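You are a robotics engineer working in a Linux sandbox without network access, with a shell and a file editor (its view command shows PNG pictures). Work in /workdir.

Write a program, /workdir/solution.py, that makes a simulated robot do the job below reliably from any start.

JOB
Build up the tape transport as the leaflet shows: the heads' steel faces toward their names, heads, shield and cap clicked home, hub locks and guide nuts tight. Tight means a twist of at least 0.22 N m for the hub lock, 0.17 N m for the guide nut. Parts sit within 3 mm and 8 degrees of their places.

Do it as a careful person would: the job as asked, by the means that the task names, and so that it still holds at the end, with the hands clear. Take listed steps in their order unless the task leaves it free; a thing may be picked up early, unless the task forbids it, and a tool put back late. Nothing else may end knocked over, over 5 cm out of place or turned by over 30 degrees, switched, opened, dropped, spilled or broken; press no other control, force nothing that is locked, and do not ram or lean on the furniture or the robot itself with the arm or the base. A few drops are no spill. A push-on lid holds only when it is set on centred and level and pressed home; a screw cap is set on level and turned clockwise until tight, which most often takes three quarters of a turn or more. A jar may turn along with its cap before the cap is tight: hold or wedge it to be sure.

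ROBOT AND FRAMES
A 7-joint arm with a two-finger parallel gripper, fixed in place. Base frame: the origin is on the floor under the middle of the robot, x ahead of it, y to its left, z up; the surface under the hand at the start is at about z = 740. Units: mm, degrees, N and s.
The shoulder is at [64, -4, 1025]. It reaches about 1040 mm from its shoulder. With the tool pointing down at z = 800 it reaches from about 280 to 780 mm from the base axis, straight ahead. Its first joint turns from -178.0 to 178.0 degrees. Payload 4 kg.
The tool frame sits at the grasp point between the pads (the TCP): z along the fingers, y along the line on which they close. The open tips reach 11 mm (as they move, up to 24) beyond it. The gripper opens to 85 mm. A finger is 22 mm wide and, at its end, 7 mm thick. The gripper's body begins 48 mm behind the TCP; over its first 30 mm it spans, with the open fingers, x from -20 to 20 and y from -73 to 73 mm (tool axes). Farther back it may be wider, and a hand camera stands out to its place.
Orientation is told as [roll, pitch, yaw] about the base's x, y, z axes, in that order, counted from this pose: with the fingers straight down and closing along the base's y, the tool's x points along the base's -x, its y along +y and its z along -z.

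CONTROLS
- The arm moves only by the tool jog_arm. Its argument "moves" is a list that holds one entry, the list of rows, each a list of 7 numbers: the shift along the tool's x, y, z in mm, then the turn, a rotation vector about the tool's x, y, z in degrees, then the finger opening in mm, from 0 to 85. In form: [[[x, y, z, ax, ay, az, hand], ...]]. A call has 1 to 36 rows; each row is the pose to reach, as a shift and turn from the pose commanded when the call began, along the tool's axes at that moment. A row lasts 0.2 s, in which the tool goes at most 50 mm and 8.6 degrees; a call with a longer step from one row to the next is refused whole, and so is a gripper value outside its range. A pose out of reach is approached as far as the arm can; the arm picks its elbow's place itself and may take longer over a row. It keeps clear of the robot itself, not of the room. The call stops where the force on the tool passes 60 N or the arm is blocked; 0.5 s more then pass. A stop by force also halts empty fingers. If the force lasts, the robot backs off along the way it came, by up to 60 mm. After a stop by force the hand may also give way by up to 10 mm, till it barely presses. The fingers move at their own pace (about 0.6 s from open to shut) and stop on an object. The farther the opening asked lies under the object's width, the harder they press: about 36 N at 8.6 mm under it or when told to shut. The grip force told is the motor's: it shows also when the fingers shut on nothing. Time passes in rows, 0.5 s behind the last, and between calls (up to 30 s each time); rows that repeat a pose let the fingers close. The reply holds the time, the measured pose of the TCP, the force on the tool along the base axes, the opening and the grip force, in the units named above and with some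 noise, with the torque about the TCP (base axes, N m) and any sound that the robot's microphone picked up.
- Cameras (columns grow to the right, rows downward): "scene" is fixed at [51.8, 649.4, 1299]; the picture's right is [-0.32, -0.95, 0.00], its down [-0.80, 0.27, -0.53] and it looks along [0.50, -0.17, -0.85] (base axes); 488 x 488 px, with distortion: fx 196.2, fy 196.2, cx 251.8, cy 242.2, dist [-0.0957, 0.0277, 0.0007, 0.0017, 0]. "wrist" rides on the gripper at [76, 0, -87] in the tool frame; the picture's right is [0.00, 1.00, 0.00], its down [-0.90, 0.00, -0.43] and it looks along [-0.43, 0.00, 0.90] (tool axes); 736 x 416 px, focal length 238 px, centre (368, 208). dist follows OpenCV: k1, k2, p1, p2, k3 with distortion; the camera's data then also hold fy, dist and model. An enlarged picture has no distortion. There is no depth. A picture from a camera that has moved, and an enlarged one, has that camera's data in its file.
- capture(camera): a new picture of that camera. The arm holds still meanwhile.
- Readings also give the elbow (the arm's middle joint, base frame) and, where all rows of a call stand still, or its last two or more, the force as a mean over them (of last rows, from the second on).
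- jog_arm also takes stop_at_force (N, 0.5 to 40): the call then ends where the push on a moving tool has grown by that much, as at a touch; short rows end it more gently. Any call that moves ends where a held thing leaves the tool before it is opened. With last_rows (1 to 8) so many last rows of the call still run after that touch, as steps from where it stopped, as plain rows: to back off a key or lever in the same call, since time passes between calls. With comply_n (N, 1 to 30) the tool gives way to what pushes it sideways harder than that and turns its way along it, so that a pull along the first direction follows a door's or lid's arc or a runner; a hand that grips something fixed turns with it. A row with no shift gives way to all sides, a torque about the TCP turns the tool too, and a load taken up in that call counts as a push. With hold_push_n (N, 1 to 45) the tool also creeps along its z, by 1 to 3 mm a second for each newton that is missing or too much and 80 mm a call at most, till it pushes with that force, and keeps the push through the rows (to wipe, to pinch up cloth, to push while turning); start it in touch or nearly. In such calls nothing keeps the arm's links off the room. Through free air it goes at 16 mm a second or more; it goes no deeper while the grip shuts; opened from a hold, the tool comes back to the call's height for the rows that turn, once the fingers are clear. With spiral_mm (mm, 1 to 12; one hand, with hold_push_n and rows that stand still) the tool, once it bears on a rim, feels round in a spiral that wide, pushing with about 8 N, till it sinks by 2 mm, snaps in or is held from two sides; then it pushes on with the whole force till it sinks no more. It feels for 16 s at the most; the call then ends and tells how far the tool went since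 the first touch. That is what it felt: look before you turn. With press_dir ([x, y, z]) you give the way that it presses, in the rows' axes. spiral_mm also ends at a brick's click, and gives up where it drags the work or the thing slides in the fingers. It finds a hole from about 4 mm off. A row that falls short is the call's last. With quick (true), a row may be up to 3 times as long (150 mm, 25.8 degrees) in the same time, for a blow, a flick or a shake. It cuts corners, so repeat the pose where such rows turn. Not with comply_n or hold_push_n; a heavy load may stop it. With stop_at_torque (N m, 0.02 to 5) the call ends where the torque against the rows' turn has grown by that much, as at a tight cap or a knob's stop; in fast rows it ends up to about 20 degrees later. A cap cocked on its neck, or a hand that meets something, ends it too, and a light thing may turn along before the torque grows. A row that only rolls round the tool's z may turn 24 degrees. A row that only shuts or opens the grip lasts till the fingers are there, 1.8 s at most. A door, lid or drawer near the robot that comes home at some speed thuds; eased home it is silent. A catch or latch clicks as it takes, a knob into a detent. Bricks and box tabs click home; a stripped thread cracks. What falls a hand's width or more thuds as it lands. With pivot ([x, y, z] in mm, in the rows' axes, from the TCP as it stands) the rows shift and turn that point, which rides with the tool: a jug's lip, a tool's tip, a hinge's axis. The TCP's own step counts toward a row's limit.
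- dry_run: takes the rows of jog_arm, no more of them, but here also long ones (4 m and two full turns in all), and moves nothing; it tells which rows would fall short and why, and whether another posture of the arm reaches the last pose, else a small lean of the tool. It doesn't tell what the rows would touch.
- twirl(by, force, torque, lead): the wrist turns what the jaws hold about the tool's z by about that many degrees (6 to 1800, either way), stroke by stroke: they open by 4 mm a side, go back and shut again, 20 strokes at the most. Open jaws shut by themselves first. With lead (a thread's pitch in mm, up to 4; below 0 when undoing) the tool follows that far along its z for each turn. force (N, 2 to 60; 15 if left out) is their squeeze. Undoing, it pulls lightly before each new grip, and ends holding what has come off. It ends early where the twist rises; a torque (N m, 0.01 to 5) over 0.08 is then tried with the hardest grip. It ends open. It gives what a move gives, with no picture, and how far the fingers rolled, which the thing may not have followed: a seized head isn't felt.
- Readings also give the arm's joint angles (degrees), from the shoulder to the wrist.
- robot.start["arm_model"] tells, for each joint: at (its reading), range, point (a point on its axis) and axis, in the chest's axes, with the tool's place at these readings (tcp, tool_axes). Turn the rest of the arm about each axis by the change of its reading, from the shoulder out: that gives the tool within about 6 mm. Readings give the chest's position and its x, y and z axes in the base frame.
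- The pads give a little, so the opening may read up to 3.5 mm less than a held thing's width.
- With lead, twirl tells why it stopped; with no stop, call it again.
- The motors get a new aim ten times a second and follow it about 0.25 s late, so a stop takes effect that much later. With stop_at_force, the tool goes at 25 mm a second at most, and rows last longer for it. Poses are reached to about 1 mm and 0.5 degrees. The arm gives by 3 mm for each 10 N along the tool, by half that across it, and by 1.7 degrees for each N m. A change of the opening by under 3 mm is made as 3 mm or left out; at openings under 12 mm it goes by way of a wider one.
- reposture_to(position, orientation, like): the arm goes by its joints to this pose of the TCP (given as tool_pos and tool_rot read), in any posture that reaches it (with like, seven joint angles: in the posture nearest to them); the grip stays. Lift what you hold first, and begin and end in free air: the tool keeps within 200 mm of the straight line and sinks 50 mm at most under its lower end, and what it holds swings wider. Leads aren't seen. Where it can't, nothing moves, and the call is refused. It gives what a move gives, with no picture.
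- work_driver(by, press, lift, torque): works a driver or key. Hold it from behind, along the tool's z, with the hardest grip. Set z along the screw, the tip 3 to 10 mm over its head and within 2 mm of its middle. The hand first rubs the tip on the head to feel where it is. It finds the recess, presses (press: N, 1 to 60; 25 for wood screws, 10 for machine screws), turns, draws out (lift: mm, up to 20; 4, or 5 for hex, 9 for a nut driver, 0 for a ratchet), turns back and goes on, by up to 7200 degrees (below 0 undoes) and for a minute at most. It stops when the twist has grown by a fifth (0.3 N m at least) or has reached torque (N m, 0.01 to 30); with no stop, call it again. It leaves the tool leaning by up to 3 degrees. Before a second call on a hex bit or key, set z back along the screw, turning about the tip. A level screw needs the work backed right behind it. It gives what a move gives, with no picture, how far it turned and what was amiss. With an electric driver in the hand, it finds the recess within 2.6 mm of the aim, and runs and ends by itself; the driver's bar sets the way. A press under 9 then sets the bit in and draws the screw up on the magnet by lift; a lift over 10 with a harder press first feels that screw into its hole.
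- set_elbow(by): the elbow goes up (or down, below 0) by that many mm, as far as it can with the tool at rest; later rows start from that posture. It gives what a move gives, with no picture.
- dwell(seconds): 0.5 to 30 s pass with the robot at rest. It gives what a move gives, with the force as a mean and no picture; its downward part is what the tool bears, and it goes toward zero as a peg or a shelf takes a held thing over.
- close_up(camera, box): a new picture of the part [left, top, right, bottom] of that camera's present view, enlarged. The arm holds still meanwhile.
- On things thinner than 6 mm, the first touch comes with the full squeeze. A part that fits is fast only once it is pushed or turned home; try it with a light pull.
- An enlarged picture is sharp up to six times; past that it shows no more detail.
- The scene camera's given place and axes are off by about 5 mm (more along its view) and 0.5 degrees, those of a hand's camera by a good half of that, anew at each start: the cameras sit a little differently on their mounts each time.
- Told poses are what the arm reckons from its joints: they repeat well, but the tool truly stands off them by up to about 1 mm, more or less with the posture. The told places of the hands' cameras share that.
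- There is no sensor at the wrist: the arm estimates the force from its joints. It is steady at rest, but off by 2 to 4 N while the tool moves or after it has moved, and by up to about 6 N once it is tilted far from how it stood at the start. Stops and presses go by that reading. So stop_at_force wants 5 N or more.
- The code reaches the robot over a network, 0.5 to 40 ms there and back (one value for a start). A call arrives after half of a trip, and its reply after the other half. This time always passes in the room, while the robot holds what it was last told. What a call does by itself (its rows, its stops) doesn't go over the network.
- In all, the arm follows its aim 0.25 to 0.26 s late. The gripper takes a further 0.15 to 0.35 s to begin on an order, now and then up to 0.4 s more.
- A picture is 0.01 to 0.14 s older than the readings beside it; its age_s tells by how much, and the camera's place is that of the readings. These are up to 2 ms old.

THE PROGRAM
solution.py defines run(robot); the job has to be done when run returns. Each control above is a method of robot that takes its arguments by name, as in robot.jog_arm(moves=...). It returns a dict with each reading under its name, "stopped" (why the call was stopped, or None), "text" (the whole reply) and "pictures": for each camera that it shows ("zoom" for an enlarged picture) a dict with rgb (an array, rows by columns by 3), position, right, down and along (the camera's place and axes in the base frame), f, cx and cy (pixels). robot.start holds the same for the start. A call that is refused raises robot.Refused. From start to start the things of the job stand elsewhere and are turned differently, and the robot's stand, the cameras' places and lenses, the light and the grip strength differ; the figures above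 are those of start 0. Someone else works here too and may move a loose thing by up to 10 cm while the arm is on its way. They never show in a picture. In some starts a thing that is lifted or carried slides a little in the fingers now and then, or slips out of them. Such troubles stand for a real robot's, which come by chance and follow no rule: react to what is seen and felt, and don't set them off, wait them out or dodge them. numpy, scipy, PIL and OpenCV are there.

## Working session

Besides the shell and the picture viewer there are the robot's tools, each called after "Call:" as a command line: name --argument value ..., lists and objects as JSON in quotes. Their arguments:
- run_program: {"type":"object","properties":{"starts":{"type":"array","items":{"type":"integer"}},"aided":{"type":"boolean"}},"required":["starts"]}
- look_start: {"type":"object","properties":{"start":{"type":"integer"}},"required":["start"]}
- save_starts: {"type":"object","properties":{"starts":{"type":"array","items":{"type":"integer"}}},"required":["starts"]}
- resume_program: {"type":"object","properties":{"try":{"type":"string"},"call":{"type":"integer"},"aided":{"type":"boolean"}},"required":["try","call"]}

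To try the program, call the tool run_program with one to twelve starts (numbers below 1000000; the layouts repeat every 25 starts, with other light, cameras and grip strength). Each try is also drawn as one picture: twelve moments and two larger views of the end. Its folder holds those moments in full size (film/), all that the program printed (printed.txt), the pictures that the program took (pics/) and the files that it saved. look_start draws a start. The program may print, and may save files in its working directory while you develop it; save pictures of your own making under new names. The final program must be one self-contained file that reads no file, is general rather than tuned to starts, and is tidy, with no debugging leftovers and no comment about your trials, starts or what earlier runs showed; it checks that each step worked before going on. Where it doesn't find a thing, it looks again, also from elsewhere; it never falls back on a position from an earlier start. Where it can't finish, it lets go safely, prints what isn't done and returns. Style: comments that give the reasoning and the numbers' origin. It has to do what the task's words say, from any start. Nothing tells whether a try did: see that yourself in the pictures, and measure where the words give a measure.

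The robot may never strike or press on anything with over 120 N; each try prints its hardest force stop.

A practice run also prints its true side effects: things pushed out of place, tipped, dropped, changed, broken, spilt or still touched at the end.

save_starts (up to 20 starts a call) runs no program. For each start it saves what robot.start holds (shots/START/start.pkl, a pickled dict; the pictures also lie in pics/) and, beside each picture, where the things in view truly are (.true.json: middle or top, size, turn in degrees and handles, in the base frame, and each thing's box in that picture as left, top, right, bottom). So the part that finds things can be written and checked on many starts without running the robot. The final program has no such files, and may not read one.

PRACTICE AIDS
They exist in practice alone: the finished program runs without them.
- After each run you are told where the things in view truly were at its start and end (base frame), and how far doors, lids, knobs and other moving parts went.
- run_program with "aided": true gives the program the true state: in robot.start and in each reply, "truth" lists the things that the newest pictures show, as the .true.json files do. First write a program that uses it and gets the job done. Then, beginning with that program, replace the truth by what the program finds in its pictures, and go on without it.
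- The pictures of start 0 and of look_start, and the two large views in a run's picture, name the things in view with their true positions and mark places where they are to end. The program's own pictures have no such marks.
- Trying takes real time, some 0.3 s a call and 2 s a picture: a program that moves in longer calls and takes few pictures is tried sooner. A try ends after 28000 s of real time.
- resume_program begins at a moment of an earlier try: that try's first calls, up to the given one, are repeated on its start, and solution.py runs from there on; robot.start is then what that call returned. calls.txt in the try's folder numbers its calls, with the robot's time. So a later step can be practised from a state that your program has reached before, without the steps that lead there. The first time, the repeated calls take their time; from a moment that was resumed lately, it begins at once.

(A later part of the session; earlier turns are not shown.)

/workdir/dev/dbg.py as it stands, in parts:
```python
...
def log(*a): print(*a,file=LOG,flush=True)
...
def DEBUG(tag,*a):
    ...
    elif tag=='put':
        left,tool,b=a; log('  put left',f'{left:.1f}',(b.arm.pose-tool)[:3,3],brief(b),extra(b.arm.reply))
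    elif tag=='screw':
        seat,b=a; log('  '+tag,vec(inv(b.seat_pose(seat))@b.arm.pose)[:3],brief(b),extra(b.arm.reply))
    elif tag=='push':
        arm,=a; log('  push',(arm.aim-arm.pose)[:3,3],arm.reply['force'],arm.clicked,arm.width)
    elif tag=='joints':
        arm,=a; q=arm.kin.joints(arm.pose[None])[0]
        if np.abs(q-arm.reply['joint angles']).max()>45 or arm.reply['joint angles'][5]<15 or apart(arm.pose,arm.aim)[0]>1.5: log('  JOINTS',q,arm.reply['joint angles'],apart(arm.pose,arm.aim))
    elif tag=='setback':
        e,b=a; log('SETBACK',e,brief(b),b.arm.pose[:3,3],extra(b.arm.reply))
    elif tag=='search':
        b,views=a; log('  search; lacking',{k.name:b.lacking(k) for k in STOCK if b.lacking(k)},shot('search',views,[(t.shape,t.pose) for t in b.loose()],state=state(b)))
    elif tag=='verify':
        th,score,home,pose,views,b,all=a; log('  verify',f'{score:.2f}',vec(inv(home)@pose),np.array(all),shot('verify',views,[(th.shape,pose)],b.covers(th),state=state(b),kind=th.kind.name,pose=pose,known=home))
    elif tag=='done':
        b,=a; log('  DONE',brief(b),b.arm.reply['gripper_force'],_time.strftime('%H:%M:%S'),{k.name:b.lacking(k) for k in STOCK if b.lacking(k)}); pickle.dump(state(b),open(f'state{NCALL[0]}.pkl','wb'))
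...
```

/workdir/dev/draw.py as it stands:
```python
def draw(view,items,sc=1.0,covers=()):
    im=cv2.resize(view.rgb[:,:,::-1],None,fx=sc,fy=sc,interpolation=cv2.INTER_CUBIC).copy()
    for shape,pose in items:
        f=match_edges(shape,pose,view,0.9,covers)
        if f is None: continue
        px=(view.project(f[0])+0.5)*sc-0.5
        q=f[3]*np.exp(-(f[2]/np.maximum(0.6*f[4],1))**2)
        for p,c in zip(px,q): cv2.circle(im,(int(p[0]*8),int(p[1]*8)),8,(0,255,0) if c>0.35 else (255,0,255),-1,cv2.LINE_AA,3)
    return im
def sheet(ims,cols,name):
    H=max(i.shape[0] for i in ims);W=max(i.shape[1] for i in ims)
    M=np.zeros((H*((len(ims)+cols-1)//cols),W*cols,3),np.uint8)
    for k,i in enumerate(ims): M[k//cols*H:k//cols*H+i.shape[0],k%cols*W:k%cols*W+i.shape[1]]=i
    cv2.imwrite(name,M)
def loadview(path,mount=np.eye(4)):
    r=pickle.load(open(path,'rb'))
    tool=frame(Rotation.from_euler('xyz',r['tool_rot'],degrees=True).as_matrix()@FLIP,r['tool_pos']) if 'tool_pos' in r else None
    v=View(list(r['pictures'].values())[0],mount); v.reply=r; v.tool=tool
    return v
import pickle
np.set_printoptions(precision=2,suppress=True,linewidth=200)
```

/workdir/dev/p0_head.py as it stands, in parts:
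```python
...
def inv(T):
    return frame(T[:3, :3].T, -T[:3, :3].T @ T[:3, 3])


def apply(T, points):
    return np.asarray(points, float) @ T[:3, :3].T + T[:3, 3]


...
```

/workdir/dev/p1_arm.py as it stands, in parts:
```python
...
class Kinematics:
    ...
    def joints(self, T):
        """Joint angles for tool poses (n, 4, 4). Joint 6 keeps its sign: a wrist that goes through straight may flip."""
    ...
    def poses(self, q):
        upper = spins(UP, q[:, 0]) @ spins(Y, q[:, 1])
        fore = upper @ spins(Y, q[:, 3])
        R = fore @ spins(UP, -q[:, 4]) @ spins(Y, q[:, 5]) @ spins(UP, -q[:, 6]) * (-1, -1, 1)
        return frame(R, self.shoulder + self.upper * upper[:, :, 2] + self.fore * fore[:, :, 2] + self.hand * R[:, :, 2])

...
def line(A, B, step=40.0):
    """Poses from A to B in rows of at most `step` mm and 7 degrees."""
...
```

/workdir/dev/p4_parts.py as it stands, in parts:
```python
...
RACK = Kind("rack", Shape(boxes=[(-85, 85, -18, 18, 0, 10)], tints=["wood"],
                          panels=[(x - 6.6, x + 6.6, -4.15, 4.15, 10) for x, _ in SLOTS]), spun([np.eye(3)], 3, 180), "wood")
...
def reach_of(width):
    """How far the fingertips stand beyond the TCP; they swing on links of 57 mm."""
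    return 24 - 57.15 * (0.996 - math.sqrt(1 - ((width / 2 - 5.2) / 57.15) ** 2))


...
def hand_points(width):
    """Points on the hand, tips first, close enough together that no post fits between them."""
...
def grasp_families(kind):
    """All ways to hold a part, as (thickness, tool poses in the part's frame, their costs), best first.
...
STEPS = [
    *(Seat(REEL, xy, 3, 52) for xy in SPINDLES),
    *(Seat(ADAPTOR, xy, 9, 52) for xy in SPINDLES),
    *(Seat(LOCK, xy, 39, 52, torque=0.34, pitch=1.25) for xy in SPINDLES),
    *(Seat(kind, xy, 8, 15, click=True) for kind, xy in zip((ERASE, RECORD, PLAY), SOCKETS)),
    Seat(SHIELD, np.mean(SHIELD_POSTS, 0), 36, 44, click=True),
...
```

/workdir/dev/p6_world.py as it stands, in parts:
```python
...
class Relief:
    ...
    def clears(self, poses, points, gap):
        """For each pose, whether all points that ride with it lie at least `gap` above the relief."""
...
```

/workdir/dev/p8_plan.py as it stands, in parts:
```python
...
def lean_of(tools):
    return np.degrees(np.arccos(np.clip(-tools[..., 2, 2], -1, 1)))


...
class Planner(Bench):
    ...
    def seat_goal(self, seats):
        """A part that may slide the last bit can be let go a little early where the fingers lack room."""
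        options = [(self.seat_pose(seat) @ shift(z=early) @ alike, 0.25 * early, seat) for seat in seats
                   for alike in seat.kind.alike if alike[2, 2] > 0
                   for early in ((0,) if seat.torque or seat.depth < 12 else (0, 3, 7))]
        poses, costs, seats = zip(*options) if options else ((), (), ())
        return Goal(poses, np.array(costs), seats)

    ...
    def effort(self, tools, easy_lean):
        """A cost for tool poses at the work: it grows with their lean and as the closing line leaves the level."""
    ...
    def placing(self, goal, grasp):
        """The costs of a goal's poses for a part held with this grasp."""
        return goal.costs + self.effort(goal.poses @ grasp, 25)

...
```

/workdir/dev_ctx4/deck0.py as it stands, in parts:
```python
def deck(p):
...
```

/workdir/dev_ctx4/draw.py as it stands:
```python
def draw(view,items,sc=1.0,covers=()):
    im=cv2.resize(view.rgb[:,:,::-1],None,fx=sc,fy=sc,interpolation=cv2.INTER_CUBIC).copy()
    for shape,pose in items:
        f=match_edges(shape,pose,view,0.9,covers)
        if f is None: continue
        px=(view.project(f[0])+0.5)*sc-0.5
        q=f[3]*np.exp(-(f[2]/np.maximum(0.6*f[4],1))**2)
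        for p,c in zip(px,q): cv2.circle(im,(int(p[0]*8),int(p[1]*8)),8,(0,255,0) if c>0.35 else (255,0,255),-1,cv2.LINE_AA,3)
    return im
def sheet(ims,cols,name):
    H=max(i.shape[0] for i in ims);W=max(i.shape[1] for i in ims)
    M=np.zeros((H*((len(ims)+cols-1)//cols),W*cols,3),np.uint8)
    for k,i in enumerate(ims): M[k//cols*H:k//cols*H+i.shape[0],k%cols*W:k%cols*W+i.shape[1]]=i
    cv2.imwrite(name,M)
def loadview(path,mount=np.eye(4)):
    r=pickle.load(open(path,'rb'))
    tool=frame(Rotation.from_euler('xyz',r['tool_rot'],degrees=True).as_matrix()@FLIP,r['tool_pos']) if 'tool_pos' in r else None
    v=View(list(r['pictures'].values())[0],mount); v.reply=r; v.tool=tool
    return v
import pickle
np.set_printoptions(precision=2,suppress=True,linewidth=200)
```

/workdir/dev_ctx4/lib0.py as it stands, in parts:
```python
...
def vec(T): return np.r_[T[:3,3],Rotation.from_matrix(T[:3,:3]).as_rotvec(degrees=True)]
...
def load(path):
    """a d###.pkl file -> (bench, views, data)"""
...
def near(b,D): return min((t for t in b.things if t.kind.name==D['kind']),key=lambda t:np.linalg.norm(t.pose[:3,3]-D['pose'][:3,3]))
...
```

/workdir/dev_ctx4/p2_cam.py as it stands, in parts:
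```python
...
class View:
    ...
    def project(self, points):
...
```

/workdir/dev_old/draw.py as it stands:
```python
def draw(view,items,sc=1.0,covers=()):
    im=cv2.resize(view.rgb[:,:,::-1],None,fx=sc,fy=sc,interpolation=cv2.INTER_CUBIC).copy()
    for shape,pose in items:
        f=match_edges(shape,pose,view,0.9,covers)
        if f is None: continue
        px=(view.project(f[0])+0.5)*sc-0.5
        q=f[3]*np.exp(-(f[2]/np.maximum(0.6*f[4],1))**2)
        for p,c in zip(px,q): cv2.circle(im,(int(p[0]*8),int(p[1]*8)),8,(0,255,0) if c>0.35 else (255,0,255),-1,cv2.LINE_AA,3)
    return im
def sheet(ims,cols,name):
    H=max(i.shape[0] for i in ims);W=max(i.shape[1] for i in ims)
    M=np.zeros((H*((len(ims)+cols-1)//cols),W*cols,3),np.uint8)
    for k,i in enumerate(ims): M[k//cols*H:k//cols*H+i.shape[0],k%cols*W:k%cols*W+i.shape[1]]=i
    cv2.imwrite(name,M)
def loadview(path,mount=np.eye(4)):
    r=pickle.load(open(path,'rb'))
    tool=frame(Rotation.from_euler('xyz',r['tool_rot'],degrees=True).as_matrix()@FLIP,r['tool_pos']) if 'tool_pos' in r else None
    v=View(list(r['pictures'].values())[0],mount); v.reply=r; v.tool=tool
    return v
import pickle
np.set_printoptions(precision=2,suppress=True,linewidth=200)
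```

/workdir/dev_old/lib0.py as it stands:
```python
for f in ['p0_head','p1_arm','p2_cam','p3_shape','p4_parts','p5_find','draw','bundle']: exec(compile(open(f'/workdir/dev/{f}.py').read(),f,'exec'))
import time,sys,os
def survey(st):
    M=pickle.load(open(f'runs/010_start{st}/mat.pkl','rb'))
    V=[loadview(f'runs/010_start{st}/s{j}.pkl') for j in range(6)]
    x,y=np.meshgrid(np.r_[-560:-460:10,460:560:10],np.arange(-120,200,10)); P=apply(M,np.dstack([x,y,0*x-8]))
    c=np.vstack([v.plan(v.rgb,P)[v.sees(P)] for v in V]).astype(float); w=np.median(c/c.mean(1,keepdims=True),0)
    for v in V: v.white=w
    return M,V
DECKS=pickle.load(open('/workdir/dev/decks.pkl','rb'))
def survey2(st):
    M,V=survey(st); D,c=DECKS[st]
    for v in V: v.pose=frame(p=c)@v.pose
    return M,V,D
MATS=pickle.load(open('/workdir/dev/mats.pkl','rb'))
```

```bash
cd /workdir; sed -i "s/apart(arm.pose,arm.aim)\[0\]>1.5/apart(arm.pose,arm.aim)[0]>4/" dev/dbg.py; python3 dev/s.py 034_start2 | grep -v JOINTS | cut -c1-220 | tail -40; ls runs/034_start2 | tr '\n' ' ' | sed 's/d[0-9]*_[a-z]*.jpg//g' | tail -c 1500
```

```text
022 hubloc i0.65 MV4 L0/1 h.66(-0.6,1.5) p12.6 p12.7 h.69 p11.7 p11.3 p3.2S v.77(-0.3,-0.0,3.5) ok
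029 hubloc i0.64 L8/6 h.59 p4.8 p4.8 v.76(-0.6,0.0,3.4) ok
034 erahea i0.52/0.40 up-0.00 >mat h.65 p0.0
037 erahea i0.50/0.39 up0.00 L67/24
   l.53/.70 h.66 p7.1 p7.0.* p-0.3 v.67 ok
042 rechea i0.54/0.46 MV7 up0.00
043 rechea i0.55/0.35 MV7 up-0.00 >mat h.61(-0.3,2.4) p-0.0
046 rechea i0.62/0.46 up-0.00 L68/24 h.69 p7.3 p7.2... p6.5 h.74 p7.1 p7.0 p-0.3S p-0.3 v.78 ok
053 plahea i0.13/0.12 MV10 up0.89
   SETBACK the play head is not where it was t=616 call=312 F=[-0.1 -0.5 0.5] w=85.3 [499.34 335.89 883.06]
    search; lacking {'play head': 1} d054_search
    search; lacking {} d055_search
056 plahea i0.49/0.35 up0.00 L67/23 >rack
   h.76 p-0.5 v.69 >rack h.62 p-0.4 v.71 >rack h.67 p-0.5 v.67 >rack h.48 p-0.3
   SETBACK the play head could not be turned the right way t=822 call=412 F=[ 0.9 -0.4 -0.7] w=27.9 [132.2 470. 820. ]
   v.71 >rack h.68 p-0.5 v.71 >rack h.69 p0.0 v.70 >rack h.59 p-0.4 v.70 >rack h.66 p-0.4
   SETBACK the play head could not be turned the right way t=956 call=488 F=[ 1.5 -0.4 -0.3] w=27.9 [130.2 470.3 819.9]
   v.72 >rack h.67 p-0.3 v.71 >rack h.52 p-0.5 v.72 >rack h.58 p-0.2 v.71 >rack h.47 p-0.2
   SETBACK the play head could not be turned the right way t=1090 call=565 F=[-0.5 -0.9 -0.1] w=27.9 [131.7 470.4 819.5]
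   v.71 >rack h.67 p-0.6 v.72 >rack h.64 p-0.7 v.71 >rack h.66 p-0.3 v.71 >rack h.69 p-0.1
   SETBACK the play head could not be turned the right way t=1231 call=648 F=[ 0.1 -0.3 -0.1] w=27.9 [130.7 469.5 819.4]
   v.69 >rack h.69 p-0.4 v.70 >rack h.73 p-0.8 v.69 >rack h.71 p-0.3 v.70 >rack h.68 p-0.5
   SETBACK the play head could not be turned the right way t=1366 call=726 F=[-0.6 -0.8 0.6] w=27.9 [130.1 468.9 819.3]
   v.70(1.1,-0.0,0.3) >rack h.67 p-0.4 v.69 >rack h.67 p-0.3 v.70 >rack h.67 p-0.3 v.70 >rack h.67 p-0.1
   SETBACK the play head could not be turned the right way t=1503 call=806 F=[-1. -1.5 1. ] w=27.9 [130.4 469.9 819. ]
   v.72 >rack h.69 p-0.4 v.71 >rack h.69 p-0.4
   v.70 >rack h.59 p-0.4 v.70 >rack h.68 p-0.3
   SETBACK the play head could not be turned the right way t=1637 call=884 F=[-0.7 -0.2 -0.5] w=27.9 [130.1 469.6 820.9]
   v.70 >rack
   h.64 p-0.4
   v.69 >rack
   h.61 p-0.4
   v.72 >rack
   h.68 p-0.3
   v.70 >rack
   h.73 p-0.3
   SETBACK the play head could not be turned the right way t=1772 call=961 F=[-1.1 -2.2 1. ] w=27.9 [129.7 469.1 819.7]
   v.70 >rack
   h.69 p-0.7 v.60 >rack h.71 p-0.4 v.71 >rack h.60 p-0.5 v.68 >rack h.67 p-0.4
   SETBACK the play head could not be turned the right way t=1908 call=1040 F=[ 0.3 -0.7 -0.6] w=27.9 [131.1 470. 819.4]
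117_last.pkl  d118_hold.pkl  d119_locate.pkl  d120_verify.pkl  d121_last.pkl  d122_hold.pkl  d123_locate.pkl  d124_verify.pkl  d125_last.pkl  d126_hold.pkl  d127_locate.pkl  d128_verify.pkl  d129_last.pkl  d130_hold.pkl  d131_locate.pkl  d132_verify.pkl  d133_last.pkl  d134_hold.pkl  d135_locate.pkl  d136_verify.pkl  d137_last.pkl  d138_hold.pkl  d139_locate.pkl  d140_verify.pkl  d141_last.pkl  d142_hold.pkl  d143_locate.pkl  d144_verify.pkl  d145_last.pkl  d146_hold.pkl  d147_locate.pkl  d148_verify.pkl  d149_last.pkl  d150_hold.pkl  d151_locate.pkl  d152_verify.pkl  d153_last.pkl  d154_hold.pkl  d155_locate.pkl  d156_verify.pkl  d157_last.pkl  d158_hold.pkl  d159_locate.pkl  d160_verify.pkl  d161_last.pkl  d162_hold.pkl  d163_locate.pkl  d164_verify.pkl  d165_last.pkl  d166_hold.pkl  d167_locate.pkl  d168_verify.pkl  d169_last.pkl  d170_hold.pkl  d171_locate.pkl  d172_verify.pkl  d173_last.pkl  d174_hold.pkl  d175_locate.pkl  d176_verify.pkl  d177_last.pkl  d178_hold.pkl  d179_locate.pkl  d180_verify.pkl  d181_last.pkl  d182_hold.pkl  d183_locate.pkl  d184_verify.pkl  d185_last.pkl  d186_hold.pkl  d187_locate.pkl  d188_verify.pkl  d189_last.pkl  d190_hold.pkl  d191_locate.pkl  d192_verify.pkl  d193_last.pkl  d194_hold.pkl  d195_locate.pkl  d196_verify.pkl  d197_last.pkl  d198_hold.pkl  d199_locate.pkl film film.png log.txt pics printed.txt solution.py start.pkl state107.pkl state134.pkl state170.pkl state197.pkl state244.pkl state308.pkl state32.pkl state57.pkl state80.pkl 
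```

```bash
cd /workdir; grep -n "plan" runs/034_start2/log.txt | sed -n 9,16p | cut -c1-200; ls runs/034_start2 | grep -E "d0(5[6-9]|6[0-4]).*pkl"; cat > dev/x.py <<'EOF'
exec(open('dev/lib0.py').read())
b,V,D=load(glob.glob('runs/034_start2/d06[0-4]_verify.pkl')[0])
th=near(b,D); seat=STEPS[8]
print(th.kind.name, vec(th.pose), 'deck',vec(b.deck.pose), 'rack', vec([t for t in b.things if t.kind is RACK][0].pose))
relief=b.relief(th); goal=b.seat_goal([seat])
for thickness,grasps,costs in grasp_families(th.kind):
    tk=b.effort(th.pose[None]@grasps[0],35)[0]; pl=b.placing(goal,grasps[0])[0]
    T=goal.poses@grasps[0]; S=th.pose[None]@grasps[0]
    if lean_of(T)[0]<50:
        ok=[(bool(relief.clears(goal.poses@g,hand_points(round(thickness+7)),1.2)[0] and relief.clears(goal.poses@g,hand_points(round(thickness)),1.2)[0]), bool(relief.clears(th.pose[None]@g,hand_points(round(thickness+7)),1.2)[0])) for g in grasps]
        print(thickness,f'lean {lean_of(T)[0]:.0f} take {tk:.1f} put {pl:.1f}',b.arm.kin.joints(T)[0].round(),b.arm.kin.joints(S)[0].round(),'put ok',sum(o[0] for o in ok),'take ok',sum(o[1] for o in ok),'both',sum(o[0] and o[1] for o in ok),len(ok))
EOF
python3 dev/x.py
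```

```text
112:  plan c=10.7 lean 0/0 t=24 open=39 to mat hold [  11.     -1.     16.92  127.28   -0.   -127.28]
120:  plan c=6.6 lean 68/24 t=24 open=39 to deck hold [  0.71  -1.    29.59 176.54  -0.   -35.12]
155:  plan c=9.7 lean 67/23 t=24 open=39 to rack hold [  0.71  -1.    29.59 176.54  -0.   -35.12]
166:  plan c=3.3 lean 0/0 t=20 open=35 to rack hold [   1.     -0.     25.63  127.28 -127.28   -0.  ]
175:  plan c=3.3 lean 0/0 t=20 open=35 to rack hold [   1.     -0.     25.63  127.28 -127.28   -0.  ]
184:  plan c=3.3 lean 0/0 t=20 open=35 to rack hold [   1.     -0.     25.63  127.28 -127.28   -0.  ]
194:  plan c=3.3 lean 0/0 t=20 open=35 to rack hold [   1.     -0.     25.63  127.28 -127.28   -0.  ]
203:  plan c=3.3 lean 0/0 t=20 open=35 to rack hold [   1.     -0.     25.63  127.28 -127.28   -0.  ]
d056_inspect.pkl
d057_last.pkl
d058_hold.pkl
d059_locate.pkl
d060_verify.pkl
d061_last.pkl
d062_hold.pkl
d063_locate.pkl
d064_verify.pkl
play head [131.51 469.98 758.15  -0.01   0.   134.96] deck [435.82 342.14 784.17  -0.52   1.2   44.65] rack [131.51 469.98 748.15  -0.01   0.   134.96]
24 lean 44 take 1.7 put inf [  35.   40.    0.  131. -169.   35.   -3.] [ 53.  48.   0. 118. -84.  45. -19.] put ok 0 take ok 21 both 0 43
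24 lean 36 take 1.2 put inf [  36.   37.    0.  125. -164.   18.   -9.] [ 57.  44.   0. 117. -78.  37. -30.] put ok 0 take ok 26 both 0 45
24 lean 29 take 0.9 put inf [  37.   36.    0.  117. -113.    4.  -61.] [ 62.  42.   0. 115. -67.  31. -46.] put ok 0 take ok 28 both 0 46
24 lean 21 take 0.7 put inf [  38.   36.    0.  109.  -11.   13. -163.] [ 67.  40.   0. 113. -50.  27. -67.] put ok 0 take ok 34 both 0 48
24 lean 14 take 0.5 put inf [  38.   38.    0.  101.   -3.   27. -171.] [ 72.  39.   0. 109. -30.  28. -91.] put ok 0 take ok 41 both 0 50
24 lean 6 take 0.3 put inf [  39.   41.    0.   92.   -1.   41. -173.] [  77.   40.    0.  105.  -12.   32. -112.] put ok 0 take ok 47 both 0 51
24 lean 1 take 0.4 put inf [  39.   46.    0.   82.    0.   54. -175.] [  81.   42.    0.  100.    0.   39. -126.] put ok 0 take ok 49 both 0 49
24 lean 9 take 0.6 put inf [  40.   51.    0.   71.    1.   66. -175.] [  85.   44.    0.   94.    8.   47. -136.] put ok 0 take ok 47 both 0 51
24 lean 16 take 0.9 put inf [  40.   57.    0.   60.    1.   79. -176.] [  89.   48.    0.   88.   13.   55. -142.] put ok 0 take ok 41 both 0 50
24 lean 24 take 1.2 put inf [  40.   64.    0.   46.    2.   93. -176.] [  92.   52.    0.   82.   17.   64. -146.] put ok 0 take ok 34 both 0 48
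24 lean 31 take 1.6 put inf [  40.   73.    0.   29.    2.  109. -176.] [  94.   56.    0.   75.   20.   73. -149.] put ok 0 take ok 28 both 0 46
24 lean 39 take 2.1 put inf [  41.   88.    0.    0.    3.  131. -175.] [  96.   62.    0.   68.   23.   82. -151.] put ok 0 take ok 26 both 0 45
24 lean 46 take 2.6 put inf [  41.   90.    0.    0.    4.  136. -174.] [  98.   67.    0.   60.   25.   91. -151.] put ok 0 take ok 21 both 0 43
24 lean 46 take 1.7 put inf [ 41.  90.   0.   0.   4. 136.   6.] [98. 67.  0. 60. 25. 91. 29.] put ok 0 take ok 21 both 0 43
24 lean 39 take 1.2 put inf [ 41.  88.   0.   0.   3. 131.   5.] [96. 62.  0. 68. 23. 82. 29.] put ok 0 take ok 26 both 0 45
24 lean 31 take 0.7 put 2.8 [ 40.  73.   0.  29.   2. 109.   4.] [94. 56.  0. 75. 20. 73. 31.] put ok 0 take ok 28 both 0 46
24 lean 24 take 0.4 put 0.9 [40. 64.  0. 46.  2. 93.  4.] [92. 52.  0. 82. 17. 64. 34.] put ok 0 take ok 34 both 0 48
24 lean 16 take 0.2 put 0.4 [40. 57.  0. 60.  1. 79.  4.] [89. 48.  0. 88. 13. 55. 38.] put ok 0 take ok 41 both 0 50
24 lean 9 take 0.1 put 0.1 [40. 51.  0. 71.  1. 66.  5.] [85. 44.  0. 94.  8. 47. 44.] put ok 0 take ok 47 both 0 51
24 lean 1 take 0.0 put 0.0 [39. 46.  0. 82.  0. 54.  5.] [ 81.  42.   0. 100.   0.  39.  54.] put ok 0 take ok 49 both 0 49
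24 lean 6 take 0.2 put 0.1 [39. 41.  0. 92. -1. 41.  7.] [ 77.  40.   0. 105. -12.  32.  68.] put ok 0 take ok 47 both 0 51
24 lean 14 take 0.5 put 0.6 [ 38.  38.   0. 101.  -3.  27.   9.] [ 72.  39.   0. 109. -30.  28.  89.] put ok 0 take ok 41 both 0 50
24 lean 21 take 0.9 put inf [ 38.  36.   0. 109. -11.  13.  17.] [ 67.  40.   0. 113. -50.  27. 113.] put ok 0 take ok 34 both 0 48
24 lean 29 take 1.4 put inf [  37.   36.    0.  117. -113.    4.  119.] [ 62.  42.   0. 115. -67.  31. 134.] put ok 0 take ok 28 both 0 46
24 lean 36 take 2.0 put inf [  36.   37.    0.  125. -164.   18.  171.] [ 57.  44.   0. 117. -78.  37. 150.] put ok 0 take ok 26 both 0 45
24 lean 44 take 2.9 put inf [  35.   40.    0.  131. -169.   35.  177.] [ 53.  48.   0. 118. -84.  45. 161.] put ok 0 take ok 21 both 0 43
20 lean 45 take 1.8 put 3.3 [ 18.  61.   0.  68. -39.  79. -46.] [ 70.  72.   0.  48. -18. 102. -22.] put ok 0 take ok 20 both 0 44
20 lean 37 take 1.2 put 2.3 [ 20.  57.   0.  71. -35.  74. -49.] [ 71.  65.   0.  58. -15.  91. -21.] put ok 0 take ok 23 both 0 45
20 lean 30 take 0.7 put 1.5 [ 23.  53.   0.  74. -30.  68. -54.] [ 72.  59.   0.  68. -13.  80. -22.] put ok 0 take ok 27 both 0 45
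20 lean 23 take 0.4 put 0.9 [ 27.  50.   0.  77. -24.  63. -60.] [ 74.  54.   0.  77. -11.  70. -23.] put ok 0 take ok 30 both 0 45
20 lean 15 take 0.2 put 0.4 [ 31.  48.   0.  79. -17.  59. -67.] [ 76.  49.   0.  85.  -9.  59. -26.] put ok 0 take ok 35 both 0 44
20 lean 8 take 0.1 put 0.2 [ 35.  46.   0.  81.  -9.  55. -75.] [ 79.  45.   0.  93.  -6.  49. -30.] put ok 0 take ok 39 both 0 44
20 lean 1 take 0.0 put 0.1 [ 39.  46.   0.  82.   0.  54. -85.] [ 81.  42.   0. 100.   0.  38. -36.] put ok 0 take ok 43 both 0 43
20 lean 8 take 0.3 put 0.2 [ 44.  46.   0.  83.   9.  53. -95.] [ 85.  39.   0. 107.  10.  29. -48.] put ok 0 take ok 39 both 0 44
20 lean 15 take 1.0 put 0.5 [  48.   46.    0.   83.   18.   54. -105.] [ 88.  38.   0. 113.  30.  21. -71.] put ok 0 take ok 35 both 0 44
20 lean 23 take 1.6 put 1.0 [  52.   48.    0.   82.   27.   57. -114.] [  93.   38.    0.  119.   66.   18. -110.] put ok 0 take ok 30 both 0 45
20 lean 30 take 2.1 put 1.7 [  56.   50.    0.   82.   34.   61. -122.] [  97.   39.    0.  124.   96.   23. -145.] put ok 0 take ok 27 both 0 45
20 lean 38 take inf put 2.6 [  60.   53.    0.   80.   40.   65. -128.] [ 102.   42.    0.  128.  111.   33. -165.] put ok 0 take ok 23 both 0 45
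20 lean 45 take inf put 3.7 [  63.   57.    0.   78.   45.   70. -133.] [ 107.   47.    0.  131.  116.   44. -177.] put ok 0 take ok 20 both 0 44
20 lean 45 take 2.3 put 3.3 [63. 57.  0. 78. 45. 70. 47.] [107.  47.   0. 131. 116.  44.   3.] put ok 0 take ok 20 both 0 44
20 lean 38 take 1.6 put 2.3 [60. 53.  0. 80. 40. 65. 52.] [102.  42.   0. 128. 111.  33.  15.] put ok 0 take ok 23 both 0 45
20 lean 30 take 1.4 put 1.5 [56. 50.  0. 82. 34. 61. 58.] [ 97.  39.   0. 124.  96.  23.  35.] put ok 0 take ok 27 both 0 45
20 lean 23 take 1.5 put 0.9 [52. 48.  0. 82. 27. 57. 66.] [ 93.  38.   0. 119.  66.  18.  70.] put ok 0 take ok 30 both 0 45
20 lean 15 take 1.1 put 0.4 [48. 46.  0. 83. 18. 54. 75.] [ 88.  38.   0. 113.  30.  21. 109.] put ok 0 take ok 35 both 0 44
20 lean 8 take 0.7 put 0.2 [44. 46.  0. 83.  9. 53. 85.] [ 85.  39.   0. 107.  10.  29. 132.] put ok 0 take ok 39 both 0 44
20 lean 1 take 0.7 put 0.1 [39. 46.  0. 82.  0. 54. 95.] [ 81.  42.   0. 100.   0.  38. 144.] put ok 0 take ok 43 both 0 43
20 lean 8 take 1.0 put 0.2 [ 35.  46.   0.  81.  -9.  55. 105.] [ 79.  45.   0.  93.  -6.  49. 150.] put ok 0 take ok 39 both 0 44
20 lean 15 take 1.2 put 0.6 [ 31.  48.   0.  79. -17.  59. 113.] [ 76.  49.   0.  85.  -9.  59. 154.] put ok 0 take ok 35 both 0 44
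20 lean 23 take 1.5 put 1.1 [ 27.  50.   0.  77. -24.  63. 120.] [ 74.  54.   0.  77. -11.  70. 157.] put ok 0 take ok 30 both 0 45
20 lean 30 take 1.9 put 1.8 [ 23.  53.   0.  74. -30.  68. 126.] [ 72.  59.   0.  68. -13.  80. 158.] put ok 0 take ok 27 both 0 45
20 lean 37 take 2.3 put 2.7 [ 20.  57.   0.  71. -35.  74. 131.] [ 71.  65.   0.  58. -15.  91. 159.] put ok 0 take ok 23 both 0 45
20 lean 45 take 3.0 put 3.7 [ 18.  61.   0.  68. -39.  79. 134.] [ 70.  72.   0.  48. -18. 102. 158.] put ok 0 take ok 20 both 0 44
```

```bash
cd /workdir; cat > dev/x.py <<'EOF'
exec(open('dev/lib0.py').read())
b,V,D=load(glob.glob('runs/034_start2/d06[0-4]_verify.pkl')[0])
for t in b.things: print(t.kind.name, apply(inv(b.deck.pose),t.middle), f'{t.score:.2f}', t.seat is not None, t.pose[2,:3])
EOF
python3 dev/x.py; sed -n 1,12p runs/034_start2/log.txt | cut -c1-200; cat runs/034_start2/printed.txt | head -20
```

```text
mat [-14.52   6.15 -40.5 ] 1.00 False [ 0. -0.  1.]
deck [ 0.  -0.   5.6] 1.00 False [-0.02 -0.    1.  ]
leaflet [345.32  -4.54  88.35] 1.00 False [0.   0.88 0.47]
rack [-125.91  304.83  -33.68] 0.52 False [-0. -0.  1.]
shield [-101.33 -256.26  -32.55] 0.68 False [0. 0. 1.]
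reel table [-100.   66.   13.] 0.74 True [-0.02 -0.    1.  ]
reel table [100.  66.  13.] 0.69 True [-0.02 -0.    1.  ]
hub adaptor [100.  66.  24.] 0.57 True [-0.02 -0.    1.  ]
hub adaptor [-100.   66.   24.] 0.63 True [-0.02 -0.    1.  ]
pinch roller [ -64.31 -365.54  -22.25] 0.78 False [0.07 0.   1.  ]
hub lock [-99.99  66.    50.52] 0.65 True [-0.02 -0.    1.  ]
hub lock [100.01  66.    50.42] 0.64 True [-0.02 -0.    1.  ]
guide nut [ 10.82 383.86 -28.18] 0.73 False [-0.07 -0.    1.  ]
guide sleeve [ 190.85 -380.01  -31.37] 0.64 False [-0.    0.07  1.  ]
guide flange [  25.63 -192.31  -31.5 ] 0.65 False [-0. -0.  1.]
guide flange [-50.4  383.8  -30.95] 0.74 False [0.   0.13 0.99]
guide flange [ 170.76 -457.23  -36.41] 0.62 False [0. 0. 1.]
guide sleeve [ 12.15 333.24 -27.74] 0.55 False [ 0. -0.  1.]
guide nut [ 155.17 -325.56  -29.41] 0.54 False [-0.28 -0.25  0.93]
guide flange [ 31.66 -18.58  16.1 ] 0.54 False [-0.66  0.74  0.1 ]
cap [-185.38 -402.15  -37.4 ] 0.54 False [-0.66 -0.75  0.  ]
record head [-10.   -31.03  15.4 ] 0.62 True [-0.02 -0.    1.  ]
erase head [-52.   -31.03  15.4 ] 0.50 True [-0.02 -0.    1.  ]
play head [-125.15  304.83  -21.26] 0.49 False [-0. -0.  1.]
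  JOINTS [  37.91   24.89    0.     88.89   -0.06   66.   -140.28] [74.5, 33.7, 59.8, 90.3, -30.2, 73.4, -112.5] (np.float64(0.3431321216307388), 0.24564372051265862)
  JOINTS [ 41.4   20.2    0.   121.8    6.89  13.22 -70.  ] [36.0, 20.5, -6.6, 121.6, 16.9, 13.7, -79.5] (np.float64(1.127153803202695), 0.10593738631974521)
  JOINTS [ 46.15  25.54   0.    87.92  -0.3   66.38 131.97] [11.8, 38.1, -59.4, 86.5, 33.2, 74.4, 103.2] (np.float64(0.3903866315792342), 0.4346681246007182)
deck [435.42 341.66 784.29  -0.57   1.26  44.61] mount [-2.9  -1.15  1.42 -0.13 -0.22  0.2 ] 0.62 t=58 call=32 F=[-0.9  0.3  0.3] w=85.3 
  DONE t=58 call=32 F=[-0.9  0.3  0.3] w=85.3  0.1 08:37:19 {}
  JOINTS [68.13 43.73  0.   83.38  3.02 38.15 36.47] [66.0, 43.9, -3.5, 83.3, 6.9, 38.3, 33.7] (np.float64(1.7973965942415036), 0.4001675731267891)
reel table inspect 2 0.74 rival 0.00 (was 0.62) [311.37 586.36 748.16] moved [-0.27  0.26 -0.04] up [ 0. -0.  1.] d002_inspect t=95 call=36 F=[1.  0.6 0.3] w=85.3 
  plan c=0.5 lean 0/1 t=32 open=47 to deck hold [  0.    0.   31.3   0.  180.    0. ]
  JOINTS [66.74 56.94  0.   56.78  0.16 66.71 -7.  ] [70.9, 57.0, 10.3, 57.0, -9.2, 67.2, -1.8] (np.float64(1.9283327603021279), 0.3226151272072343)
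  last 0.71/0.69 [ 0.01  0.28 -0.02] d003_last
  down [ 0.15 -0.38 -0.26 -0.03 -0.2   0.35] t=104 call=40 F=[1.  0.5 1.5] w=47.2 
  grip 32 t=106 call=41 F=[ 0.6  0.3 -0.1] w=30.9  43.5
Setback: the play head is not where it was
Setback: the play head could not be turned the right way
Setback: the play head could not be turned the right way
Setback: the play head could not be turned the right way
Setback: the play head could not be turned the right way
Setback: the play head could not be turned the right way
Setback: the play head could not be turned the right way
Setback: the play head could not be turned the right way
Setback: the play head could not be turned the right way
Setback: the play head could not be turned the right way
Not fitted: play head, shield, guide flange, guide flange, guide sleeve, guide sleeve, guide flange, guide flange, guide nut, guide nut, pinch roller, cap
```

```bash
cd /workdir; nproc; free -g | head -2; cat > dev/x.py <<'EOF'
import re,pickle,numpy as np,sys
np.set_printoptions(precision=1,suppress=True,linewidth=200)
for run in sys.argv[1:]:
    print(run); s=''
    for l in open(f'runs/{run}/log.txt'):
        n=[float(x) for x in re.findall(r'-?\d+\.?\d*(?:e-?\d+)?',l)]
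        if l.startswith('  hold'):
            if s: print(s)
            D=pickle.load(open(f'runs/{run}/'+re.findall(r'd\d+_hold',l)[0]+'.pkl','rb')); H=D['views'][0]['hand']
            x=H[:3,0]*(1,1,0); x/=np.linalg.norm(x); y=np.cross(x,(0,0,1))
            s=f"{re.findall(r'd(.*?)_hold',l)[0][-3:]} {D['kind'][:9]:9s} h({n[1]:.1f},{n[2]:.1f},{n[3]:.1f})"
            if int(re.findall(r'd(\d+)_hold',l)[0])>(60 if 'start2' in run else 999): break
        elif l.startswith('  locate'): s+=f' loc({np.array(n[1:4])})'
        elif l.startswith('  close'): v=np.array(n[:3]); s+=f' c({v@x:.1f},{v@y:.1f})'
        elif l.startswith('  put left'): v=np.array(n[1:4]); s+=f' p{n[0]:.1f}({v@x:.1f},{v@y:.1f})'+('S' if 'first touch' in l else '')
EOF
python3 dev/x.py 034_start1 034_start2
```

```text
2
               total        used        free      shared  buff/cache   available
Mem:               3           0           3           0           0           3
034_start1
004 reel tabl h(-0.5,0.7,0.0) loc([-0.2 -0.   0.1]) c(-0.1,-0.0) p0.5(-0.7,0.5)
009 reel tabl h(-1.0,0.7,0.0) loc([-0.2  0.3  0. ]) c(0.2,0.2) p41.5(-0.4,0.5) p-0.1(-0.4,0.7)
014 hub adapt h(-0.4,0.7,0.0) loc([-0.1  0.  -0. ]) c(-0.2,-0.6) p0.4(-0.8,0.3)
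019 hub adapt h(-0.5,0.6,-0.0) loc([ 0.2 -0.   0. ]) c(0.0,-0.4) p-0.2(-0.1,0.4)
024 hub lock  h(-0.5,0.7,0.0) loc([ 0.2 -0.  -0. ]) c(-0.4,-0.7) p11.4(-0.4,0.0) p4.1(-1.2,0.5)
029 hub lock  h(-0.4,0.6,0.0) loc([-0.3 -0.1 -0. ]) c(0.5,0.3) p3.3(-0.8,1.0) p3.3(-0.7,1.0)
035 erase hea h(-1.2,0.6,0.0) c(-0.3,-0.8) p0.8(-0.2,-0.3)
038 erase hea h(-0.3,0.8,0.0) loc([ 0.3 -0.9 -0.1]) c(0.0,0.4) p5.5(0.1,0.2) p3.2(0.5,0.1) p0.3(0.8,0.2)
048 record he h(-1.4,0.2,0.0) c(0.0,0.6) p0.3(0.3,0.7)
052 record he h(-0.3,0.7,0.0) loc([ 0.9  1.5 -0.1]) c(-0.0,0.1) p5.4(-0.7,-0.5) p3.7(-0.5,-0.2) p-0.0(-0.8,-0.3)
063 play head h(-1.2,0.4,0.0) loc([-1.  -0.9 -0. ]) c(-0.3,-0.1) p3.7(-0.2,0.2) p2.1(-0.4,0.2) p-2.0(-0.5,0.6)
068 shield    h(0.2,0.3,-0.0) loc([-0.2  1.  -0.1]) c(-0.2,0.1) p0.9(-0.3,0.1) p-3.9(-0.5,-0.1)
073 guide fla h(-1.2,0.6,-0.0) loc([ 0.5 -0.5  0. ]) c(-0.2,-0.0) p42.5(-0.4,0.3) p0.1(-0.7,-0.0)
078 guide fla h(-0.4,0.7,0.0) loc([-0.1 -0.  -0. ]) c(-0.1,-0.4) p30.2(-0.2,0.5) p-0.5(-0.3,0.8)
083 guide sle h(-0.6,0.7,0.0) loc([-0.2  0.2  0. ]) c(-0.2,-0.0) p34.8(-0.5,0.6) p0.2(-0.9,0.7)
088 guide sle h(-0.4,0.5,0.0) loc([-0.7 -0.8  0.1]) c(-0.1,0.4) p-1.9(-0.0,0.1)
093 guide fla h(-0.9,0.6,-0.0) loc([ 0.6  0.8 -0. ]) c(0.1,0.5) p7.4(-0.5,0.3) p7.2(-0.4,0.4)
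098 guide fla h(-0.1,0.6,-0.0) loc([ 0.1  0.2 -0. ]) c(-0.1,-0.1) p-0.2(-0.2,0.5)
105 guide nut h(-1.3,0.6,-0.0) loc([-0.1 -0.2  0. ]) c(0.4,-0.1) p6.6(-1.2,0.7) p6.6(-1.2,0.7)
114 guide nut h(0.1,0.5,-0.0) loc([-0.7  0.  -0. ]) c(-0.2,0.6) p5.2(-0.7,0.1) p4.5(-0.0,0.2)
119 pinch rol h(-0.7,0.7,-0.0) loc([ 0.9  0.3 -0.1]) c(0.2,0.2) p25.0(-0.1,-0.0) p24.1(-0.6,0.4)
121 pinch rol h(0.0,0.1,-0.0) loc([ 0.2  0.5 -0.1]) c(-0.7,0.4) p25.0(-0.6,0.2) p24.5(-0.8,0.5) p0.2(-1.5,1.0)S
034_start2
004 reel tabl h(-0.5,0.3,0.0) loc([0.1 0.  0. ]) c(-0.1,-0.6) p0.8(-0.3,0.0)
009 reel tabl h(-0.6,0.3,0.0) loc([0.6 0.3 0. ]) c(-0.1,-0.1) p1.0(-0.5,0.4)
014 hub adapt h(-0.8,0.4,0.0) loc([-0.1 -0.5 -0. ]) c(-0.5,-0.4) p16.3(-0.3,0.1) p15.4(-0.3,0.3)
019 hub adapt h(-1.1,0.4,0.0) loc([0.  0.4 0.1]) c(-0.2,0.3) p15.7(0.1,0.3) p1.1(-0.2,0.4)
024 hub lock  h(-0.6,0.6,0.0) loc([-0.2 -0.  -0. ]) c(0.0,0.2) p12.6(0.9,0.3) p12.7(1.0,0.5)
026 hub lock  h(-0.0,0.1,0.0) loc([ 0.1 -0.1 -0. ]) c(-0.3,-0.5) p11.7(0.4,0.5) p11.3(0.0,0.6) p3.2(-1.3,0.5)S
031 hub lock  h(-0.5,0.4,0.0) loc([0.3 0.2 0. ]) c(-0.4,0.8) p4.8(-0.7,0.5) p4.8(-0.7,0.5)
036 erase hea h(-1.1,0.7,-0.0) c(-0.4,-0.1) p0.0(0.1,0.2)
039 erase hea h(-0.9,0.6,-0.0) loc([-0.6 -0.2 -0.1]) c(0.1,-0.3) p7.1(0.4,0.2) p7.0(-0.0,0.2) p-0.3(-1.0,0.1)
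045 record he h(-0.3,0.8,0.0) c(0.2,-0.0) p-0.0(-0.1,-0.1)
048 record he h(-0.8,0.6,-0.0) loc([ 0.2 -0.  -0. ]) c(0.1,-0.1) p7.3(0.4,-0.1) p7.2(0.7,0.0) p6.5(0.7,0.2)
050 record he h(-0.6,0.1,-0.0) loc([ 0. -0. -0.]) c(-0.4,-0.3) p7.1(0.0,-0.2) p7.0(0.3,-0.2) p-0.3(-1.9,0.3)S p-0.3(-1.9,0.3)
058 play head h(-0.7,0.7,-0.0) loc([ 0.6 -0.3  0. ]) c(-0.1,0.1) p-0.5(-0.4,0.0)
```

```bash
cd /workdir; python3 dev/x.py 032_start0 033_start0 2>&1 | tail -22; ls runs/031_start13 runs/030_start13 | head -30 | tr '\n' ' '; grep -h "^deck" runs/03*/log.txt | cut -c1-120
```

```text
032_start0
004 reel tabl h(0.6,0.1,-0.0) loc([0.  0.3 0.1]) c(0.9,0.1) p-0.2(0.8,0.2)
009 reel tabl h(0.7,0.2,-0.0) loc([-0.   0.1  0. ]) c(-0.1,0.2) p-0.1(0.0,0.3)
014 hub adapt h(1.2,0.1,0.0) loc([0.2 0.4 0.1]) c(0.0,-0.1) p0.0(0.3,-0.2)
019 hub adapt h(0.3,0.0,-0.0) loc([-0.3 -0.3  0. ]) c(0.3,0.8) p-0.3(0.3,0.3)
024 hub lock  h(0.3,0.0,0.0) loc([0.1 0.  0. ]) c(-0.0,-0.2) p3.5(0.1,-0.2) p3.5(0.0,-0.1) loc([ 0.1  0.1 -0. ])
031 hub lock  h(0.3,0.2,0.0) loc([-0.  -0.2 -0. ]) c(-0.1,0.2) p3.9(-0.0,0.0) p3.9(-0.0,0.0) loc([-0.1 -0.  -0. ])
038 erase hea h(1.0,0.2,0.0) loc([ 0.5  0.5 -0. ]) c(0.2,0.2) p5.3(-0.3,0.0) p4.2(-0.2,0.1) p-0.6(0.2,-0.1)
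043 record he h(0.2,-0.1,0.0) loc([-0.5 -0.2 -0. ]) c(-0.3,0.2) p4.4(0.2,0.2) p2.8(0.1,0.3) p-1.1(-0.0,-0.2)
033_start0
runs/030_start13: calls.txt d001_inspect.jpg d001_inspect.pkl d002_last.jpg d002_last.pkl d003_hold.jpg d003_hold.pkl d004_locate.jpg d004_locate.pkl d005_verify.jpg d005_verify.pkl d006_inspect.jpg d006_inspect.pkl d007_last.jpg d007_last.pkl d008_hold.jpg d008_hold.pkl d009_locate.jpg d009_locate.pkl d010_verify.jpg d010_verify.pkl d011_inspect.jpg d011_inspect.pkl d012_last.jpg d012_last.pkl d013_hold.jpg d013_hold.pkl d014_inspect.jpg d014_inspect.pkl deck [389.28 374.13 788.3   -0.03   0.04 -45.01] mount [ 0.79 -1.41  4.39 -0.09  0.46 -0.35] 0.66 t=52 call=30 F=[ 0.5 -
deck [490.    39.78 788.27  -0.27  -0.01 -90.14] mount [-1.23  0.86 -3.46  0.05 -0.27  0.45] 0.67 t=58 call=34 F=[-0.6 -
deck [435.42 341.66 784.29  -0.57   1.26  44.61] mount [-2.9  -1.15  1.42 -0.13 -0.22  0.2 ] 0.62 t=58 call=32 F=[-0.9  
```

```bash
cd /workdir; cat > dev/x.py <<'EOF'
exec(open('dev/lib0.py').read())
ims=[]
for run in ('032_start0','034_start1','034_start2'):
  for n in (4,14):
    b,V,D=load(f'runs/{run}/d{n:03d}_hold.pkl'); v=V[0]; H=D['views'][0]['hand']
    im=v.rgb[:,:,::-1].copy(); w=D['views'][0]['w']/2; tip=reach_of(2*w)
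    for s in (-1,1):
        for a,c in (((11,s*w,tip),(11,s*w,tip-37)),((11,s*w,tip),(11,s*(w+7.5),tip)),((11,s*(w+7.5),tip),(11,s*(w+7.5),tip-14))):
            p=v.project(apply(H,[a,c])); cv2.line(im,tuple((p[0]*8).astype(int)),tuple((p[1]*8).astype(int)),(0,255,255),1,cv2.LINE_AA,3)
    ims.append(im)
cv2.imwrite('view/a.jpg',np.vstack([np.hstack(ims[i:i+2]) for i in (0,2,4)]))
EOF
python3 dev/x.py
```

```text
(no output)
```

View /workdir/view/a.jpg

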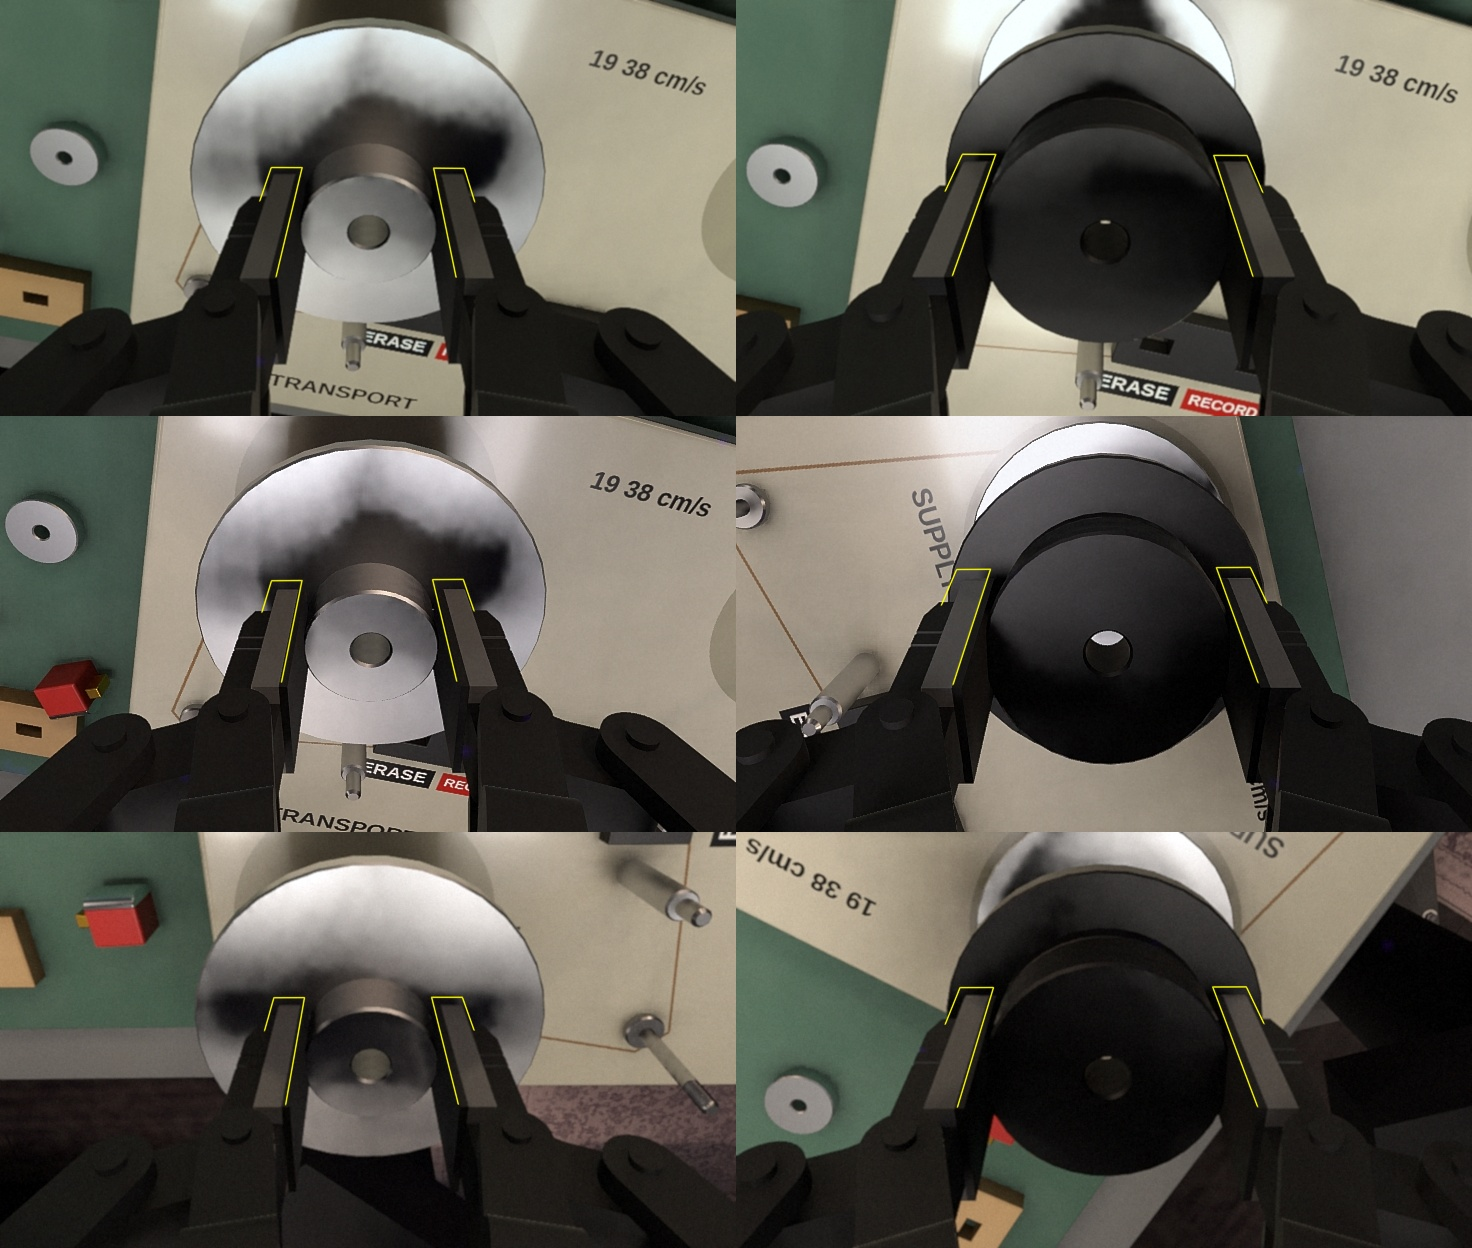

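```bash
cd /workdir; cat > dev/x.py <<'EOF'
exec(open('dev/lib0.py').read())
ims=[]
for run,n in (('032_start0',38),('034_start1',24),('034_start1',73),('034_start2',24)):
    b,V,D=load(f'runs/{run}/d{n:03d}_hold.pkl'); v=V[0]; H=D['views'][0]['hand']
    im=(255*(v.rgb[:,:,::-1]/255.)**0.6).astype(np.uint8); w=D['views'][0]['w']/2; tip=reach_of(2*w)
    for s in (-1,1):
        for a in ((11,s*w,tip),(11,s*w,tip-37.5),(11,s*(w+7.5),tip),(11,s*(w+7.5),tip-37.5)):
            p=v.project(apply(H,a)); cv2.circle(im,tuple((p*8).astype(int)),12,(0,255,255),-1,cv2.LINE_AA,3)
    ims.append(im)
cv2.imwrite('view/a.jpg',np.vstack([np.hstack(ims[i:i+2]) for i in (0,2)]))
EOF
python3 dev/x.py; grep -h "pushed" runs/03*/log.txt
```

```text
  pushed 1.256637392759874 True
```

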